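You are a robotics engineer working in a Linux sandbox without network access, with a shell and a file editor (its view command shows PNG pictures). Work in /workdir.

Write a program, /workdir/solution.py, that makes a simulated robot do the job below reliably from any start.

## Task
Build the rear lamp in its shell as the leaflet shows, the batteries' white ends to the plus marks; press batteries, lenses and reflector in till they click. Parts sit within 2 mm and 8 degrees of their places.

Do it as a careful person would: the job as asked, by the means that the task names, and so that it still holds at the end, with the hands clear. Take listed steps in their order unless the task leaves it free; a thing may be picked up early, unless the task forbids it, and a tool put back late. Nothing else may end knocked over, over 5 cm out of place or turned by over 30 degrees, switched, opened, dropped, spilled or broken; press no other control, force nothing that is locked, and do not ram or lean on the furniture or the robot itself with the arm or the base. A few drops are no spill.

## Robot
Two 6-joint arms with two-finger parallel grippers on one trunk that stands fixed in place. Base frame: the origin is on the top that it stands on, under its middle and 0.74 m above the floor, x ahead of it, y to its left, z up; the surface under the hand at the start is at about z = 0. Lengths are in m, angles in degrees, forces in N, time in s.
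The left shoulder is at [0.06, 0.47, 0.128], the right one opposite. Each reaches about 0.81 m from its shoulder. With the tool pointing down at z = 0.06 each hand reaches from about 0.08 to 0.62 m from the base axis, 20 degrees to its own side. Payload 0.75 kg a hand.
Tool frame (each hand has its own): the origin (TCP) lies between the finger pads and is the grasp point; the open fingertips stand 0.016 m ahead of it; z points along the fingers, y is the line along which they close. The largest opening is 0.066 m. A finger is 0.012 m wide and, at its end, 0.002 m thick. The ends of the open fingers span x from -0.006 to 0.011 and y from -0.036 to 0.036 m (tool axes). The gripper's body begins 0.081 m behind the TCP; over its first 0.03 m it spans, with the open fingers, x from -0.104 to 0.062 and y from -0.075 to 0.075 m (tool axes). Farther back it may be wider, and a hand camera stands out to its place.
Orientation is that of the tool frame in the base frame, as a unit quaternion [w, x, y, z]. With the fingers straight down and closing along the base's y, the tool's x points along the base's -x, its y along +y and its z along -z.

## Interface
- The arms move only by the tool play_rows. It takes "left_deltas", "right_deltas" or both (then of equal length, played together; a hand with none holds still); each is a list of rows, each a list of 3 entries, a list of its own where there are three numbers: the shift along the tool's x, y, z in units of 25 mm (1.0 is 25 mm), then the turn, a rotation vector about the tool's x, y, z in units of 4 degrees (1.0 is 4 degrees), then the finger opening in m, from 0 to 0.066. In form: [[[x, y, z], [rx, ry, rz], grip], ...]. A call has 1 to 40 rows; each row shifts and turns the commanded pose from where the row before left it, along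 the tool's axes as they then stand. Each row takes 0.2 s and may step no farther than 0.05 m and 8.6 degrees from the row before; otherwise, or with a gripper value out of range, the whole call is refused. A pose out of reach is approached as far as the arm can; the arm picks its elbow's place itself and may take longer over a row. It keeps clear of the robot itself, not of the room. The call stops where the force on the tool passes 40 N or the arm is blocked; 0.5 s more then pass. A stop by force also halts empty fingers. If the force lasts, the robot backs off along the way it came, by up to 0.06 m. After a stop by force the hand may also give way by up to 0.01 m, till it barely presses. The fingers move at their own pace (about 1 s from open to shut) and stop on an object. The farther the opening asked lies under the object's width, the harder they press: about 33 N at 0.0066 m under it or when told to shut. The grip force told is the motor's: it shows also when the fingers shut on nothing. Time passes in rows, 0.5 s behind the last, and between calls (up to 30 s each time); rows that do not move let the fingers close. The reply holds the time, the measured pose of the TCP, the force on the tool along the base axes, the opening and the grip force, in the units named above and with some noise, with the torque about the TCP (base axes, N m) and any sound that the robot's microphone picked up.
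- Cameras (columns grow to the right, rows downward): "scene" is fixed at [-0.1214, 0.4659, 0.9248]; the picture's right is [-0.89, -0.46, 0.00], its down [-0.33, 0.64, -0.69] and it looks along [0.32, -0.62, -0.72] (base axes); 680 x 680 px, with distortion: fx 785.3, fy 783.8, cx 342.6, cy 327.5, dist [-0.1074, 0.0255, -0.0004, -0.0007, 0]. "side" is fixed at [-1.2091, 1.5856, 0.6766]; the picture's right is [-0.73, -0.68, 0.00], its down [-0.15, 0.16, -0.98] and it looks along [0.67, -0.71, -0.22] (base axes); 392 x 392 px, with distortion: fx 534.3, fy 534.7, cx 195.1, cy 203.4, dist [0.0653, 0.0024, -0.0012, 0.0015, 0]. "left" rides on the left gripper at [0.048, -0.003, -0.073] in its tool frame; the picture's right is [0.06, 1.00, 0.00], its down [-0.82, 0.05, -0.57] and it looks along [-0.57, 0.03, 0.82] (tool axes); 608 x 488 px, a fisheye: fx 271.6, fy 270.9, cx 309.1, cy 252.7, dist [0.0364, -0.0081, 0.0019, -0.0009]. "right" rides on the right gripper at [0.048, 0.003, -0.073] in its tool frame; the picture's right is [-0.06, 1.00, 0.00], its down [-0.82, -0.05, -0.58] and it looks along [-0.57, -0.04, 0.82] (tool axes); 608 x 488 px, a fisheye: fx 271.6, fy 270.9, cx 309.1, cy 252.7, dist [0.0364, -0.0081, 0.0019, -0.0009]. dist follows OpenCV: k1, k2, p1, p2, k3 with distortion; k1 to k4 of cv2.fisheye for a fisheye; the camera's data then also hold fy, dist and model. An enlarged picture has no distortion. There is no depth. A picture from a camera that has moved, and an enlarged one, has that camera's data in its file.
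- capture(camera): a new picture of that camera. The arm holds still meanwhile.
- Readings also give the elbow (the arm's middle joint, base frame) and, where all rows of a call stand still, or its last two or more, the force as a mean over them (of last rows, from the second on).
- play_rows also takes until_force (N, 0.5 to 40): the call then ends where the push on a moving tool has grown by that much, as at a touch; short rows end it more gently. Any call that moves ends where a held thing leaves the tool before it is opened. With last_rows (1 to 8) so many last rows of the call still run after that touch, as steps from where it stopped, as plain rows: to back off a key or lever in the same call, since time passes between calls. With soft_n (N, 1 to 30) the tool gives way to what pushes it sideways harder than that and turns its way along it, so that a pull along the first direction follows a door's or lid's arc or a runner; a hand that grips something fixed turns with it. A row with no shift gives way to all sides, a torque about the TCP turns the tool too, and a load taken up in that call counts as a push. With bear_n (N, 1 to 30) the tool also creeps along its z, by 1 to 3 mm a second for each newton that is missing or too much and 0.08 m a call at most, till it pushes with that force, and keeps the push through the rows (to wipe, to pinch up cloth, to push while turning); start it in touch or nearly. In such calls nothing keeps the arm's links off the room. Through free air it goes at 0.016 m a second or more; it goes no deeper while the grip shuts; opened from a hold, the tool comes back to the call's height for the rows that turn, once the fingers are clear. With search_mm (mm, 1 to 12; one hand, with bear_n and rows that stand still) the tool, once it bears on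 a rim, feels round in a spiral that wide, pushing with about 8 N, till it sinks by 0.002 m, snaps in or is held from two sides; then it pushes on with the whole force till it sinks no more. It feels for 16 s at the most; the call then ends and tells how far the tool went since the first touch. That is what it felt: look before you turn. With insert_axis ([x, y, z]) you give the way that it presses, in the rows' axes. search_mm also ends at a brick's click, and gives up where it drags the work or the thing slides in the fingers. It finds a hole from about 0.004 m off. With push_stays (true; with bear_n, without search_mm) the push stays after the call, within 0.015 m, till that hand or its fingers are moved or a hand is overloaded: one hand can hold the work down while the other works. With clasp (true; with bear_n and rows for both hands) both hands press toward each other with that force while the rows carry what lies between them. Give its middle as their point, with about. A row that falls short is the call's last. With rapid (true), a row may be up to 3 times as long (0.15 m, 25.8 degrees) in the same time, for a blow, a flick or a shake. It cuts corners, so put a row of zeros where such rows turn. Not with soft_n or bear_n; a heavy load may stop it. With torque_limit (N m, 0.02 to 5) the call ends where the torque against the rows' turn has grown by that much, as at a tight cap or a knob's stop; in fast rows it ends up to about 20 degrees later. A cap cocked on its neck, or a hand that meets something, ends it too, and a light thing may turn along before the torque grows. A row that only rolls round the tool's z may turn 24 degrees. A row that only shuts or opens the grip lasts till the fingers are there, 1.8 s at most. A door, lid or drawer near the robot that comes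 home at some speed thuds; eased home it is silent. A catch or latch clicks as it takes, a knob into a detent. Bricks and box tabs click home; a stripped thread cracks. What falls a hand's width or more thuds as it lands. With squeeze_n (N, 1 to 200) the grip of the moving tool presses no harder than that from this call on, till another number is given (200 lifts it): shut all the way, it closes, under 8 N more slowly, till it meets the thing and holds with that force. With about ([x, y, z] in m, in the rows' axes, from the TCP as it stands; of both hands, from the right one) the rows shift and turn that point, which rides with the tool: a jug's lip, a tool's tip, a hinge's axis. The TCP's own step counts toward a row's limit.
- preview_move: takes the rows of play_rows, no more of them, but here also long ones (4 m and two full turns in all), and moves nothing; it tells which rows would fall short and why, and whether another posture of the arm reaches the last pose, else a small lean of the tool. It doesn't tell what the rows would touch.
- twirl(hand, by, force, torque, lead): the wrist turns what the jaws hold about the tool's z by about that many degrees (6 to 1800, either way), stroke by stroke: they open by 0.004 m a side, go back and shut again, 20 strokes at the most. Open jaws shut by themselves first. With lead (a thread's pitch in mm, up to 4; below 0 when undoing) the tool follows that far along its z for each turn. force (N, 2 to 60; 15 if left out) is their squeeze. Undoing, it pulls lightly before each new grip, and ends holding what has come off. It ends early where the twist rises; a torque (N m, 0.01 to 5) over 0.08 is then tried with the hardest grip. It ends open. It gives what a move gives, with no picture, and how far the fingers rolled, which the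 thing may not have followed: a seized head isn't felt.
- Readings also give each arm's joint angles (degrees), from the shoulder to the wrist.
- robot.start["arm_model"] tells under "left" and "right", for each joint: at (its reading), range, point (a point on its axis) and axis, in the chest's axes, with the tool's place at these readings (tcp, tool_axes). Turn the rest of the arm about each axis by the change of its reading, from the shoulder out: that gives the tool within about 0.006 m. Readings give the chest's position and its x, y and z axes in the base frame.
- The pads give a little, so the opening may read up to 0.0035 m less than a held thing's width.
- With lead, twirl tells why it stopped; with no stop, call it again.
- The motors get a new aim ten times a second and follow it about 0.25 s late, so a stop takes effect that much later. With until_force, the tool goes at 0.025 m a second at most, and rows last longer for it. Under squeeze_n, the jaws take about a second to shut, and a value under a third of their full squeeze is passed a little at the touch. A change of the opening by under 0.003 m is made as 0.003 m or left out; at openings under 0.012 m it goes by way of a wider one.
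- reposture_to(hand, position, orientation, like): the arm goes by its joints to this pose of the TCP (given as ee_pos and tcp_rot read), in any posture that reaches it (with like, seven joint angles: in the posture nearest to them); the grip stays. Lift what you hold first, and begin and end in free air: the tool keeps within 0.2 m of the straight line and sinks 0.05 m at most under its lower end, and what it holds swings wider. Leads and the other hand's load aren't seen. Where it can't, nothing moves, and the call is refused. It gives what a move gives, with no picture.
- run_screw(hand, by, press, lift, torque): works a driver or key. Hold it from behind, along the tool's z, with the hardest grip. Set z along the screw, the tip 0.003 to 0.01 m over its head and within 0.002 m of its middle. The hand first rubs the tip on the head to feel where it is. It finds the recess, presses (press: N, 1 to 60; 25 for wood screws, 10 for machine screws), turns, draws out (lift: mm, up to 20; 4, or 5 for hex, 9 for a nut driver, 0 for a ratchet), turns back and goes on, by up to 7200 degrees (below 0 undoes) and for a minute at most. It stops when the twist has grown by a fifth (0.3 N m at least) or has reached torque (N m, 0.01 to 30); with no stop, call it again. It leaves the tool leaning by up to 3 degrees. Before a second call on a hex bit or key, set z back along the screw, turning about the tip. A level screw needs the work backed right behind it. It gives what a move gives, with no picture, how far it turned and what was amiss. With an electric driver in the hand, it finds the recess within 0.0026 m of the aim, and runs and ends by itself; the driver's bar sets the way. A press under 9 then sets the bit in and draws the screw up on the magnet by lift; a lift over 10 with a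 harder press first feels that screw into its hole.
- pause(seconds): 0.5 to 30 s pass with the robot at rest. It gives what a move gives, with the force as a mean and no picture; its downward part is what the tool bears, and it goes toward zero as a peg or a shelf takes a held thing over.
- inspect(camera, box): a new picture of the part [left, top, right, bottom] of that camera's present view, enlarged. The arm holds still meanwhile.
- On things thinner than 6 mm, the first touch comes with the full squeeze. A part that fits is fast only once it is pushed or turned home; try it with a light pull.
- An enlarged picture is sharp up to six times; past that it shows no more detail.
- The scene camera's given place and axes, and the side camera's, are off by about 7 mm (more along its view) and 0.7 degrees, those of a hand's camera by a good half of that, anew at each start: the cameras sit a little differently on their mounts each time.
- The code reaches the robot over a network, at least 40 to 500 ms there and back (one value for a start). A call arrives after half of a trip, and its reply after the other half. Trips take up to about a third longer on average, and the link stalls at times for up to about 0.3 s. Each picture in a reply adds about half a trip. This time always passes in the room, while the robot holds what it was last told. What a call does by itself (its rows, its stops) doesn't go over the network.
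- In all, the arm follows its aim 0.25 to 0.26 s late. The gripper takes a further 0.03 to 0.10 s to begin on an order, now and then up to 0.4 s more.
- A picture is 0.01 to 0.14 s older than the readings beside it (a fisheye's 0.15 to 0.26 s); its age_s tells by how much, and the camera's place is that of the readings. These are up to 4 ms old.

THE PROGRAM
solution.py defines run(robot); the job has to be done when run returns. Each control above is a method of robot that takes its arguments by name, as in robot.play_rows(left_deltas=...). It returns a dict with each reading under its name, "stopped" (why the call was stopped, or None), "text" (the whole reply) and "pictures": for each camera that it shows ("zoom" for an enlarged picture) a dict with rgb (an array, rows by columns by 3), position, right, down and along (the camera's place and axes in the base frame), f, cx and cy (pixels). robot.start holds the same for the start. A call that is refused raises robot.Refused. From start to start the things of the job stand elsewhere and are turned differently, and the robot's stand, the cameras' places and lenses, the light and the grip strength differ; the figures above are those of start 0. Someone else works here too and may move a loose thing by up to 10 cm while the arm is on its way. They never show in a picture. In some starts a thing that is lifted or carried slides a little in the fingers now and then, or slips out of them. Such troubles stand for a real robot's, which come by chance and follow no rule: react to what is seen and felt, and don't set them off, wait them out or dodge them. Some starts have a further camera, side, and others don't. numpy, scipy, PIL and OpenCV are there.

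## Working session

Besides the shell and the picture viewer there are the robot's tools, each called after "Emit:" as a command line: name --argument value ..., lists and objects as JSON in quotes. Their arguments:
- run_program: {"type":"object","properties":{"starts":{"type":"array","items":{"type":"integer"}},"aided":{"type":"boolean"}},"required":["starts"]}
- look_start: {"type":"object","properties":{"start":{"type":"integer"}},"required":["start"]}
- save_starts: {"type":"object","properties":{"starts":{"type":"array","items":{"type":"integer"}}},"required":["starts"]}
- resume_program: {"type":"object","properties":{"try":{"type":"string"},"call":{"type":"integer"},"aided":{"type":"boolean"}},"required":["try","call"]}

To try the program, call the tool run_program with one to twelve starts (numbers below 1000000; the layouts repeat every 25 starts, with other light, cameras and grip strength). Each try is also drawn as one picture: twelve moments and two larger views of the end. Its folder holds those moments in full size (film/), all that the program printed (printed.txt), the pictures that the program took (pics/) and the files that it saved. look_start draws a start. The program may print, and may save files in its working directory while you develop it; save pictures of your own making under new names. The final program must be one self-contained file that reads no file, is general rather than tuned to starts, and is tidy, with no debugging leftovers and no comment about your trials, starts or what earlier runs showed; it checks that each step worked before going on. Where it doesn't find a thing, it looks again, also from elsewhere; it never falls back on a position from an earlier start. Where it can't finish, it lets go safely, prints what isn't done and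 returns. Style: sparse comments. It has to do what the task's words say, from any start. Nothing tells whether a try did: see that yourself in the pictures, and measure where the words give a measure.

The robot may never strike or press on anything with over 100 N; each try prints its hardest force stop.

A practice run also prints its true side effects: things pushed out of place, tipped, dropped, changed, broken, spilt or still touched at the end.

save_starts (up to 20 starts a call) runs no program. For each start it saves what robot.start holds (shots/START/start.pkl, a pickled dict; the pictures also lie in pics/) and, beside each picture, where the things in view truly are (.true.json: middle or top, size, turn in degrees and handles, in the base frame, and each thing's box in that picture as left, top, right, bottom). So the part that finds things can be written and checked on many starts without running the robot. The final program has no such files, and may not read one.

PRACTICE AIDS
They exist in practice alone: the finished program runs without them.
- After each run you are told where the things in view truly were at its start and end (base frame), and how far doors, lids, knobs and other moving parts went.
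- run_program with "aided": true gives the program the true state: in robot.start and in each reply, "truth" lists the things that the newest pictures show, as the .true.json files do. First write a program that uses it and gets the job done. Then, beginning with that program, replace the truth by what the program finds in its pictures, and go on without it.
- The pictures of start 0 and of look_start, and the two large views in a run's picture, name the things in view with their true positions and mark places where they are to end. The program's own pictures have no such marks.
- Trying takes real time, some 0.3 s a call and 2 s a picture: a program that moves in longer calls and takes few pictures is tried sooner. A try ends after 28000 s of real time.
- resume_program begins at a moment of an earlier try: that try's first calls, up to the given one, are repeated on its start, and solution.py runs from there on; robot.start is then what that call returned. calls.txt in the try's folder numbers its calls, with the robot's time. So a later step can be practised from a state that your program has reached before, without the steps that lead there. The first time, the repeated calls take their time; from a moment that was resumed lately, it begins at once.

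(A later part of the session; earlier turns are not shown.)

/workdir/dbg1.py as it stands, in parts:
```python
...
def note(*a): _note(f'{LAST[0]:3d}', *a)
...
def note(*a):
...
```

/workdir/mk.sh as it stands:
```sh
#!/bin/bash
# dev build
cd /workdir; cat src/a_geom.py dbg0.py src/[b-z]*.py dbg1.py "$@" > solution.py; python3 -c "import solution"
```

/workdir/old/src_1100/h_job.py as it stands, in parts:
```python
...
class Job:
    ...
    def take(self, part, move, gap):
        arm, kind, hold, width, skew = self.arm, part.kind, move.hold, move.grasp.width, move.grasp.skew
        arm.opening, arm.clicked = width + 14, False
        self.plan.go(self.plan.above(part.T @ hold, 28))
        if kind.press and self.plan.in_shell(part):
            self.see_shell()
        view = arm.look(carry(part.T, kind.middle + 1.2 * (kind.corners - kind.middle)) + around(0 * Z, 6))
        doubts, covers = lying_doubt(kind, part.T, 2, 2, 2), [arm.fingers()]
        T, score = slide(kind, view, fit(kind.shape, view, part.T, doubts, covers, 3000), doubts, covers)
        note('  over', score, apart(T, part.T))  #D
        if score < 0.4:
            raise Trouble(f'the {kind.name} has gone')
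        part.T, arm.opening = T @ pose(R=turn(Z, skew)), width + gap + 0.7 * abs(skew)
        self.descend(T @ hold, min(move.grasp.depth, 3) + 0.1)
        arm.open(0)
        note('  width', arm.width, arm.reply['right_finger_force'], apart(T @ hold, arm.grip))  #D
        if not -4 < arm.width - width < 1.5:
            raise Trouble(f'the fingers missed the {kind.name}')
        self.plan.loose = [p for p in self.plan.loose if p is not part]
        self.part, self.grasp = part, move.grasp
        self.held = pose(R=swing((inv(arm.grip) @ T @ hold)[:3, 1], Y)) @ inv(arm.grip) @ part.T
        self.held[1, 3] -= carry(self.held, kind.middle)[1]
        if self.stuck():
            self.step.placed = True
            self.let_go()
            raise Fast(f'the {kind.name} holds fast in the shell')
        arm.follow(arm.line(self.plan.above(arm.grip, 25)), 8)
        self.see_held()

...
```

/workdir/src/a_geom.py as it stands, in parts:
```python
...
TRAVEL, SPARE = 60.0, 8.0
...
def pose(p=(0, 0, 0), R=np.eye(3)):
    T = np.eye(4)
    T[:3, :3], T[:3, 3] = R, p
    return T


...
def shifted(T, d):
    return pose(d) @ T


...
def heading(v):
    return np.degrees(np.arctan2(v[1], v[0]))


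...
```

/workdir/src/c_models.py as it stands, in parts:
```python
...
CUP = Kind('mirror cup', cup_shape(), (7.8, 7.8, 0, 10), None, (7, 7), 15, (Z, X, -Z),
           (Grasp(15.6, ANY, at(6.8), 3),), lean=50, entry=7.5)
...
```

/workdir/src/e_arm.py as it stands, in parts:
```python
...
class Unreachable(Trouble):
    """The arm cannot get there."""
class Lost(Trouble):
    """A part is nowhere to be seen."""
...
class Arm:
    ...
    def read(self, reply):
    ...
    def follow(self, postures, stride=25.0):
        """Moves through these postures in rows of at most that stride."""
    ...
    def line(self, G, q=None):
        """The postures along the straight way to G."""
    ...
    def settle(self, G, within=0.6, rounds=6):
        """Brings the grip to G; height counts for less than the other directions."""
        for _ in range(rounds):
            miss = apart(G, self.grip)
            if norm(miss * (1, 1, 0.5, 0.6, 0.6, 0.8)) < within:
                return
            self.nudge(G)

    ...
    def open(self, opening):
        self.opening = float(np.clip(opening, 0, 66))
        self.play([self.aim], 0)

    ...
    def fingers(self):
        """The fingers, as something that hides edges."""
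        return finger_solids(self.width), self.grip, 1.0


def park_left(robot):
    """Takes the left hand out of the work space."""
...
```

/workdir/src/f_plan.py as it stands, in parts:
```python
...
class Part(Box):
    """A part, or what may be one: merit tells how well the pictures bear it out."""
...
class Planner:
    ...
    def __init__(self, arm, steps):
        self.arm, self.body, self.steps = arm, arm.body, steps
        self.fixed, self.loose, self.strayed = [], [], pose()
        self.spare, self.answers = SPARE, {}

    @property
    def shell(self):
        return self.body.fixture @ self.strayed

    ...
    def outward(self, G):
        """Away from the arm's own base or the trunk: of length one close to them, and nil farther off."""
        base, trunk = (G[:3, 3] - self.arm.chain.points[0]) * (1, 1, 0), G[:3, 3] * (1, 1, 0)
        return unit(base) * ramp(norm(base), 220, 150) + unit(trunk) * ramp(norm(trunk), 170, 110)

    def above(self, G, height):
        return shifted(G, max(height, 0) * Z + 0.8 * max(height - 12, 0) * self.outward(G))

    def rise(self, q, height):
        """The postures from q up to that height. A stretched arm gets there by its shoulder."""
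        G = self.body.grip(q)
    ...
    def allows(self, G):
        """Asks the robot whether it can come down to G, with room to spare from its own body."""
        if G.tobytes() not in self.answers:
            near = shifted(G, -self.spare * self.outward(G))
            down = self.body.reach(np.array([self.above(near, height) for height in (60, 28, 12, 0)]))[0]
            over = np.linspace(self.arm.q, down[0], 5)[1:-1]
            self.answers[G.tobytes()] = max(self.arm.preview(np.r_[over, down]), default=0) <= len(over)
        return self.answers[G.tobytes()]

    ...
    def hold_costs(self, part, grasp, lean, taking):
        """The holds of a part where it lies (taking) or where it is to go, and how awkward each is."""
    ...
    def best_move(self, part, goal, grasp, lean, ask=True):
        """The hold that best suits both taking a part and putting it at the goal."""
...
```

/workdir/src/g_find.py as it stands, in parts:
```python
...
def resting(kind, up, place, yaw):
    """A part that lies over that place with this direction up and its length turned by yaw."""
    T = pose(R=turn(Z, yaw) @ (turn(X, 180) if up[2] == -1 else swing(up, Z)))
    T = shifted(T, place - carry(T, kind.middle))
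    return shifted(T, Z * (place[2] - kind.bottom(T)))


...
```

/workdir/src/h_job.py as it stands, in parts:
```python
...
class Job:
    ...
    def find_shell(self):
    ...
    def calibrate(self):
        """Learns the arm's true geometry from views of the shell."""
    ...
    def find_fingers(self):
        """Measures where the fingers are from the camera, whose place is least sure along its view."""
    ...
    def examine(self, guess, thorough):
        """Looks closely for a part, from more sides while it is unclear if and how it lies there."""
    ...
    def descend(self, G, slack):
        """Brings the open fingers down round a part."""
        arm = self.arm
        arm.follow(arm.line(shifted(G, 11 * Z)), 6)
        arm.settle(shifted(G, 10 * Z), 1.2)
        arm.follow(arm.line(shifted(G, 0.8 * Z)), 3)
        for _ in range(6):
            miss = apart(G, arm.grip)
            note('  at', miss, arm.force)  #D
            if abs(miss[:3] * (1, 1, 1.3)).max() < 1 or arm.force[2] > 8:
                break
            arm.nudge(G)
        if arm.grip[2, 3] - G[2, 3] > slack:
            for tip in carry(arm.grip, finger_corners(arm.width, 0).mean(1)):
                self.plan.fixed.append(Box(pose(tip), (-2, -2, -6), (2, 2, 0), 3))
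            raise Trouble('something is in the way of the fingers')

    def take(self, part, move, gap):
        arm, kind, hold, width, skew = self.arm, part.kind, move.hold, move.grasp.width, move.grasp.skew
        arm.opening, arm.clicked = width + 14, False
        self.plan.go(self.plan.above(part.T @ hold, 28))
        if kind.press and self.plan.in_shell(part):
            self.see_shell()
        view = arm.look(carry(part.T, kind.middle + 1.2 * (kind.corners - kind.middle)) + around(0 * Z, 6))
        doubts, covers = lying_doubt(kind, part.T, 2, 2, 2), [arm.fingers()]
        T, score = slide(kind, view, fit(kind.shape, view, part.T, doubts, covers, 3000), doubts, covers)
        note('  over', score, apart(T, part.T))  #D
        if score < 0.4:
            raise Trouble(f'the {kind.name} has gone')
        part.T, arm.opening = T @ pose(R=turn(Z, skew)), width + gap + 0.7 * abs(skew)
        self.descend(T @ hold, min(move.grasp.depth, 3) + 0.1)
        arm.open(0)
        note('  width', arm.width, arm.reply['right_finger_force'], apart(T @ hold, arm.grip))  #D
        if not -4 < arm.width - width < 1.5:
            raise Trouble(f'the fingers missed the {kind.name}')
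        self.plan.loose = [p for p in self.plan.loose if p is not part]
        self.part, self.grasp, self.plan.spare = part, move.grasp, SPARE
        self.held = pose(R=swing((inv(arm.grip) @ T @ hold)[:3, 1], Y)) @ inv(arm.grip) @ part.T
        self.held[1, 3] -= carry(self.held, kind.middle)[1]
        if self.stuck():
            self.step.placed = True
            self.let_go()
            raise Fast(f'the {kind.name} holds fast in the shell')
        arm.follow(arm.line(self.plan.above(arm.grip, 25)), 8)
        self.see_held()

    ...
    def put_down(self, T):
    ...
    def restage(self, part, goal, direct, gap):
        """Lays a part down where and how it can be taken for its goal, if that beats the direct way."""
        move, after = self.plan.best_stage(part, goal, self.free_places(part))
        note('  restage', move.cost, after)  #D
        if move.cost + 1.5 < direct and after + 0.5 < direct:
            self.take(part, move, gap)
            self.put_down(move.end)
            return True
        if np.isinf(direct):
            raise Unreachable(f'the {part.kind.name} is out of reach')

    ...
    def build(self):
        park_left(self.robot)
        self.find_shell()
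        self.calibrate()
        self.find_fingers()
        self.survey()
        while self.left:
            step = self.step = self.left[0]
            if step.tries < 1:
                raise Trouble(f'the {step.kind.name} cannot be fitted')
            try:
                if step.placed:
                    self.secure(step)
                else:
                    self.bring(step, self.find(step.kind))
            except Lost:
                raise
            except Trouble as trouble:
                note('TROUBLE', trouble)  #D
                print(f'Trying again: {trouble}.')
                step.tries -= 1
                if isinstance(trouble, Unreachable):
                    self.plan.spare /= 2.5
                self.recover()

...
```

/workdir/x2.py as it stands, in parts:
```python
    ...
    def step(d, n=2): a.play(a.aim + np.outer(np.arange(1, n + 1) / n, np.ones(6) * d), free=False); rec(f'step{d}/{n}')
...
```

```bash
cd /workdir; cp old/final3.py solution.py; for s in 180 130; do tail -12 runs/065_start$s/log.txt | cut -c1-420; tail -9 runs/065_start$s/calls.txt | tr '\n' ';'; echo; done; grep -n "TROUBLE" -B8 runs/056_start130/log.txt | grep -v "preview" | cut -c1-300 | tail -8
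```

```text
  6   shell 0.77 [ 0.3  -0.16  0.1  -0.2   0.3  -0.02]
  7   shell 0.79 [ 0.18  0.19  0.02 -0.11  0.02 -0.04]
  8   shell 0.73 [-0.29 -0.22 -0.07 -0.14  0.14  0.01]
  9   shell 0.75 [ 0.04 -0.08 -0.06  0.02  0.06 -0.05]
 10 fingers 0.93 [ 2.06  0.31  0.36 -0.05  0.69  0.05]
 11   ways [(0.16, [0.0, 0.0, 1.0])]
 11   preview [ 46.58  -5.15 146.82   1.16  66.18   0.97] every row is in reach
 11 MOVE 3.11 45.04
 12   over 0.74 [ 0.05  0.18  0.25  0.63 -0.67 -0.  ]
 12    REPLY ["right hand out of reach, approached as far as the arm can: row 5 (row 5: the arm would meet the robot's body; short by 0.005 m and 0.0 degrees)"] a row fell short
 12 END 55.90
 13   shell 0.82 [-0.12 -0.08 -0.24 -0.02  0.08 -0.03]
24 45.6 s play_rows;25 45.8 s inspect;26 47.6 s play_rows;27 49.2 s play_rows;28 50.9 s play_rows;29 53.0 s play_rows;30 55.9 s play_rows;31 58.4 s play_rows;32 58.5 s inspect;
  6   shell 0.77 [-0.11 -0.28 -0.02 -0.18  0.34  0.04]
  7   shell 0.79 [ 0.11  0.3   0.23 -0.06  0.07 -0.01]
  8   shell 0.73 [-0.39  0.01 -0.05 -0.21  0.17  0.06]
  9   shell 0.75 [-0.15 -0.07 -0.08  0.03  0.03 -0.01]
 10 fingers 0.93 [-4.66  2.8   3.67 -0.19  0.27  0.19]
 11   ways [(0.14, [-0.0, -0.0, 1.0])]
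 11   preview [ 46.74  -5.8  147.13   1.02  65.77   1.28] every row is in reach
 11 MOVE 3.13 44.99
 12   over 0.86 [ 0.   -0.05  0.15  0.49 -0.26  0.  ]
 12    REPLY ["right hand out of reach, approached as far as the arm can: row 4 (row 4: the arm would meet the robot's body; short by 0.004 m and 0.0 degrees)"] a row fell short
 12 END 53.40
 13   shell 0.83 [ 0.14 -0.03 -0.36 -0.02  0.07  0.03]
24 43.4 s play_rows;25 43.5 s inspect;26 44.9 s play_rows;27 46.5 s play_rows;28 48.5 s play_rows;29 50.6 s play_rows;30 53.4 s play_rows;31 55.8 s play_rows;32 55.9 s inspect;
167- 28 mirror cup [ 143.5  -377.49    5.  ] cost inf tilt 179.39
170- 28   restage 3.24 0.00
171- 29   over 0.83 [ 0.4   0.16  0.08  0.26 -1.02 -0.  ]
172- 29    REPLY ["right hand out of reach, approached as far as the arm can: row 4 (row 4: the arm would meet the robot's body; short by 0.004 m and 0.0 degrees)"] a row fell short
173: 29 TROUBLE the arm stopped: a row fell short
```

```bash
cd /workdir; python3 - <<'P'
p='src/f_plan.py'; s=open(p).read()
old="""    def above(self, G, height):
        return shifted(G, max(height, 0) * Z + 0.8 * max(height - 12, 0) * self.outward(G))
"""
assert old in s
s=s.replace(old,'''    def above(self, G, height):
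        """Over G, and clear of the robot's own body. The last of the way down lies in the plane between the fingers."""
        out, height = self.outward(G), max(height, 0)
        return shifted(G, height * (Z + 0.8 * out) - 0.8 * min(height, 12) * (out @ G[:3, 1]) * G[:3, 1])
''')
open(p,'w').write(s)
p='src/h_job.py'; s=open(p).read()
old="""        arm.follow(arm.line(shifted(G, 11 * Z)), 6)
        arm.settle(shifted(G, 10 * Z), 1.2)
        arm.follow(arm.line(shifted(G, 0.8 * Z)), 3)
"""
assert old in s
s=s.replace(old,"""        arm.follow(arm.line(self.plan.above(G, 11)), 6)
        arm.settle(self.plan.above(G, 10), 1.2)
        arm.follow(arm.line(self.plan.above(G, 0.8)), 3)
""")
open(p,'w').write(s)
P
grep -n "\.above(" src/*.py | cut -c1-170
cat > x18.py <<'P'


_build = Job.build
def build(self):
    park_left(self.robot); self.find_shell(); self.calibrate(); self.find_fingers()
    plan = self.plan
    self.step = self.steps[1]
    part = self.examine(Part(CUP, pose((135, -376, 0))), False)
    G, cost = plan.hold_costs(part, CUP.grasps[0], 52, True)
    order = [np.unravel_index(i, cost.shape) for i in np.argsort(cost, None)[:40]]
    for m in 16, 12, 8:
        plan.spare, plan.answers = m, {}
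        note('PASS', m, sum(plan.allows(G[i]) for i in order))
    move = plan.best_move(part, plan.shell @ self.step.seat, CUP.grasps[0], CUP.lean)
    note('MOVE', move.cost, heading(-(part.T @ move.hold)[:3, 0]))
    self.take(part, move, 7)
    note('TAKEN')
    self.put_down(resting(CUP, Z, self.plan.shell[:3, 3] + (-70, -70, 0), 0))
    raise Lost('probe')
Job.build = build
P
./mk.sh x18.py
```

```text
src/f_plan.py:115:                return self.arm.line(self.above(G, height - G[2, 3]), q)
src/f_plan.py:122:            down = self.body.reach(np.array([self.above(near, height) for height in (60, 28, 12, 0)]))[0]
src/h_job.py:214:        arm.follow(arm.line(self.plan.above(G, 11)), 6)
src/h_job.py:215:        arm.settle(self.plan.above(G, 10), 1.2)
src/h_job.py:216:        arm.follow(arm.line(self.plan.above(G, 0.8)), 3)
src/h_job.py:231:        self.plan.go(self.plan.above(part.T @ hold, 28))
src/h_job.py:254:        arm.follow(arm.line(self.plan.above(arm.grip, 25)), 8)
src/h_job.py:304:        self.plan.go(self.plan.above(self.laying(T), 14))
```

Emit:
run_program --starts '[180,130]'

```text
start 180: the program ran to its end; ended at 116 s after 174 calls; force stops 0; side effects: none; picture: runs/066_start180/film.png
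truly, at the start (base frame, m): circuit board middle [0.229, -0.167, 0.01], turned -24.0 degrees; mirror cup middle [0.135, -0.376, 0.005], turned 42.0 degrees; mirror cup middle [0.355, -0.359, 0.009], turned 85.0 degrees; lamp button middle [0.425, -0.157, 0.01], turned 107.0 degrees; battery middle [0.239, -0.281, 0.009], turned -68.0 degrees; side lens middle [0.094, -0.117, 0.003], turned 32.0 degrees; battery middle [0.279, -0.346, 0.009], turned -88.0 degrees; side lens middle [0.4, -0.33, 0.007], turned 157.0 degrees; lamp lens middle [0.373, -0.044, 0.015], turned -53.0 degrees; reflector middle [0.394, -0.442, 0.014], turned 56.0 degrees; new jockey wheel middle [0.238, 0.355, 0.015], turned -90.0 degrees; cage plate middle [0.44, 0.222, 0.014], turned -90.0 degrees; new jockey wheel middle [0.238, 0.27, 0.015], turned -90.0 degrees; leaflet middle [0.629, 0.25, 0.133], turned -90.0 degrees; lamp shell middle [0.33, -0.21, 0.012], turned -90.0 degrees; thumb nut middle [0.277, 0.188, 0.013], turned -90.0 degrees
truly, at the end (base frame, m): circuit board middle [0.229, -0.167, 0.01], turned -24.0 degrees; mirror cup middle [0.259, -0.28, 0.009], turned 43.0 degrees; mirror cup middle [0.355, -0.359, 0.009], turned 85.0 degrees; lamp button middle [0.425, -0.157, 0.01], turned 107.0 degrees; battery middle [0.239, -0.281, 0.009], turned -68.0 degrees; side lens middle [0.094, -0.117, 0.003], turned 32.0 degrees; battery middle [0.279, -0.346, 0.009], turned -88.0 degrees; side lens middle [0.4, -0.33, 0.007], turned 157.0 degrees; lamp lens middle [0.373, -0.044, 0.015], turned -53.0 degrees; reflector middle [0.394, -0.442, 0.014], turned 56.0 degrees; lamp shell middle [0.33, -0.21, 0.012], turned -90.0 degrees; new jockey wheel middle [0.238, 0.355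, 0.015], turned -90.0 degrees; leaflet middle [0.61, -0.261, 0.133], turned -91.0 degrees; cage plate middle [0.44, 0.222, 0.014], turned -90.0 degrees; new jockey wheel middle [0.238, 0.27, 0.015], turned -90.0 degrees; scrap tray middle [0.295, 0.082, 0.011], turned -90.0 degrees
Stopped: probe. Not fitted: circuit board, mirror cup, mirror cup, button, battery, battery, lamp lens, reflector, side lens, side lens.

start 130: the program ran to its end; ended at 95 s after 171 calls; force stops 0; side effects: none; picture: runs/066_start130/film.png
truly, at the start (base frame, m): circuit board middle [0.229, -0.167, 0.01], turned -24.0 degrees; mirror cup middle [0.135, -0.376, 0.005], turned 42.0 degrees; mirror cup middle [0.355, -0.359, 0.009], turned 85.0 degrees; lamp button middle [0.425, -0.157, 0.01], turned 107.0 degrees; battery middle [0.239, -0.281, 0.009], turned -68.0 degrees; side lens middle [0.094, -0.117, 0.003], turned 32.0 degrees; battery middle [0.279, -0.346, 0.009], turned -88.0 degrees; side lens middle [0.4, -0.33, 0.007], turned 157.0 degrees; lamp lens middle [0.373, -0.044, 0.015], turned -53.0 degrees; reflector middle [0.394, -0.442, 0.014], turned 56.0 degrees; new jockey wheel middle [0.238, 0.355, 0.015], turned -90.0 degrees; cage plate middle [0.44, 0.222, 0.014], turned -90.0 degrees; new jockey wheel middle [0.238, 0.27, 0.015], turned -90.0 degrees; leaflet middle [0.629, 0.25, 0.133], turned -90.0 degrees; thumb nut middle [0.277, 0.188, 0.013], turned -90.0 degrees; lamp shell middle [0.33, -0.21, 0.012], turned -90.0 degrees
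truly, at the end (base frame, m): circuit board middle [0.229, -0.167, 0.01], turned -24.0 degrees; mirror cup middle [0.26, -0.28, 0.009], turned 42.0 degrees; mirror cup middle [0.355, -0.359, 0.009], turned 85.0 degrees; lamp button middle [0.425, -0.157, 0.01], turned 107.0 degrees; battery middle [0.239, -0.281, 0.009], turned -68.0 degrees; side lens middle [0.094, -0.117, 0.003], turned 32.0 degrees; battery middle [0.279, -0.346, 0.009], turned -88.0 degrees; side lens middle [0.4, -0.33, 0.007], turned 157.0 degrees; lamp lens middle [0.373, -0.044, 0.015], turned -53.0 degrees; reflector middle [0.394, -0.442, 0.014], turned 56.0 degrees; lamp shell middle [0.33, -0.21, 0.012], turned -90.0 degrees; new jockey wheel middle [0.238, 0.355, 0.015], turned -90.0 degrees; leaflet middle [0.61, -0.261, 0.133], turned -91.0 degrees; cage plate middle [0.44, 0.222, 0.014], turned -90.0 degrees; new jockey wheel middle [0.238, 0.27, 0.015], turned -90.0 degrees; scrap tray middle [0.295, 0.082, 0.011], turned -90.0 degrees
Stopped: probe. Not fitted: circuit board, mirror cup, mirror cup, button, battery, battery, lamp lens, reflector, side lens, side lens.
```

```bash
cd /workdir; cp old/final3.py solution.py; for s in 180 130; do grep "PASS\|MOVE\|TAKEN\| at \|width\|REPLY\|held" runs/066_start$s/log.txt | cut -c1-200; done
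```

```text
 11 PASS 16 2
 11 PASS 12 5
 11 PASS 8 9
 11 MOVE 3.17 60.09
 12   at [-0.7   0.94 -0.07  0.29  0.04  0.1 ] [0.9 1.8 4.5]
 12   width 14.30 33.00 [-0.47  1.19  0.06  0.38 -0.02  0.14]
 13   held 0.83 [ 0.31 -0.    0.12 -0.11  0.02 -0.05]
 13   held 0.83 [ 0.31 -0.    0.12 -0.11  0.02 -0.05]
 13   held 0.83 [ 0.31 -0.    0.12 -0.11  0.02 -0.05]
 13 TAKEN
 14   held 0.61 [ 0.04  0.03 -0.22  0.05 -0.2   0.02]
 14   held 0.61 [ 0.05  0.03 -0.23  0.05 -0.21  0.02]
 14   held 0.61 [ 0.05  0.03 -0.23  0.05 -0.21  0.02]
 11 PASS 16 2
 11 PASS 12 5
 11 PASS 8 9
 11 MOVE 3.25 59.81
 12   at [-0.68  0.45 -0.76  0.23  0.11 -0.03] [0.2 2.1 3.9]
 12   width 14.40 33.10 [-1.21  1.21 -0.75  0.11 -0.2  -0.14]
 13   held 0.76 [ 0.44  0.07 -0.01 -0.1   0.75 -0.06]
 13   held 0.76 [ 0.45  0.07 -0.02 -0.1   0.77 -0.06]
 13   held 0.76 [ 0.45  0.07 -0.02 -0.1   0.78 -0.06]
 13 TAKEN
 14   held 0.66 [-0.04 -0.04  0.07  0.13 -0.16  0.06]
 14   held 0.66 [-0.04 -0.04  0.08  0.13 -0.17  0.06]
 14   held 0.66 [-0.04 -0.04  0.08  0.13 -0.17  0.06]
```

```bash
cd /workdir; python3 - <<'P'
p='src/h_job.py'; s=open(p).read()
s=s.replace("""        if np.isinf(direct):
            raise Unreachable(f'the {part.kind.name} is out of reach')""","""        if np.isinf(direct):
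            raise Unreachable(f'the {part.kind.name} is out of reach')""")
s=s.replace("self.part, self.grasp, self.plan.spare = part, move.grasp, SPARE","self.part, self.grasp = part, move.grasp")
s=s.replace("""                if isinstance(trouble, Unreachable):
                    self.plan.spare /= 2.5
""","")
open(p,'w').write(s)
p='src/f_plan.py'; s=open(p).read()
s=s.replace("        self.fixed, self.loose, self.strayed = [], [], pose()\n        self.spare, self.answers = SPARE, {}\n","        self.fixed, self.loose, self.strayed, self.answers = [], [], pose(), {}\n").replace("-self.spare *","-8 *")
open(p,'w').write(s)
P
cp old/src_1100/a_geom.py src/a_geom.py; diff -r src old/src_1100 -x __pycache__; ./mk.sh
```

```text
diff -r -x __pycache__ src/f_plan.py old/src_1100/f_plan.py
53c53
<         self.fixed, self.loose, self.strayed, self.answers = [], [], pose(), {}
---
>         self.fixed, self.loose, self.strayed = [], [], pose()
105,107c105
<         """Over G, and clear of the robot's own body. The last of the way down lies in the plane between the fingers."""
<         out, height = self.outward(G), max(height, 0)
<         return shifted(G, height * (Z + 0.8 * out) - 0.8 * min(height, 12) * (out @ G[:3, 1]) * G[:3, 1])
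---
>         return shifted(G, max(height, 0) * Z + 0.8 * max(height - 12, 0) * self.outward(G))
119,124c117,120
<         if G.tobytes() not in self.answers:
<             near = shifted(G, -8 * self.outward(G))
<             down = self.body.reach(np.array([self.above(near, height) for height in (60, 28, 12, 0)]))[0]
<             over = np.linspace(self.arm.q, down[0], 5)[1:-1]
<             self.answers[G.tobytes()] = max(self.arm.preview(np.r_[over, down]), default=0) <= len(over)
<         return self.answers[G.tobytes()]
---
>         near = shifted(G, -8 * self.outward(G))
>         down = self.body.reach(np.array([self.above(near, height) for height in (60, 28, 12, 0)]))[0]
>         over = np.linspace(self.arm.q, down[0], 5)[1:-1]
>         return max(self.arm.preview(np.r_[over, down]), default=0) <= len(over)
diff -r -x __pycache__ src/h_job.py old/src_1100/h_job.py
214,216c214,216
<         arm.follow(arm.line(self.plan.above(G, 11)), 6)
<         arm.settle(self.plan.above(G, 10), 1.2)
<         arm.follow(arm.line(self.plan.above(G, 0.8)), 3)
---
>         arm.follow(arm.line(shifted(G, 11 * Z)), 6)
>         arm.settle(shifted(G, 10 * Z), 1.2)
>         arm.follow(arm.line(shifted(G, 0.8 * Z)), 3)
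337c337
<             raise Unreachable(f'the {part.kind.name} is out of reach')
---
>             raise Trouble(f'the {part.kind.name} is out of reach')
```

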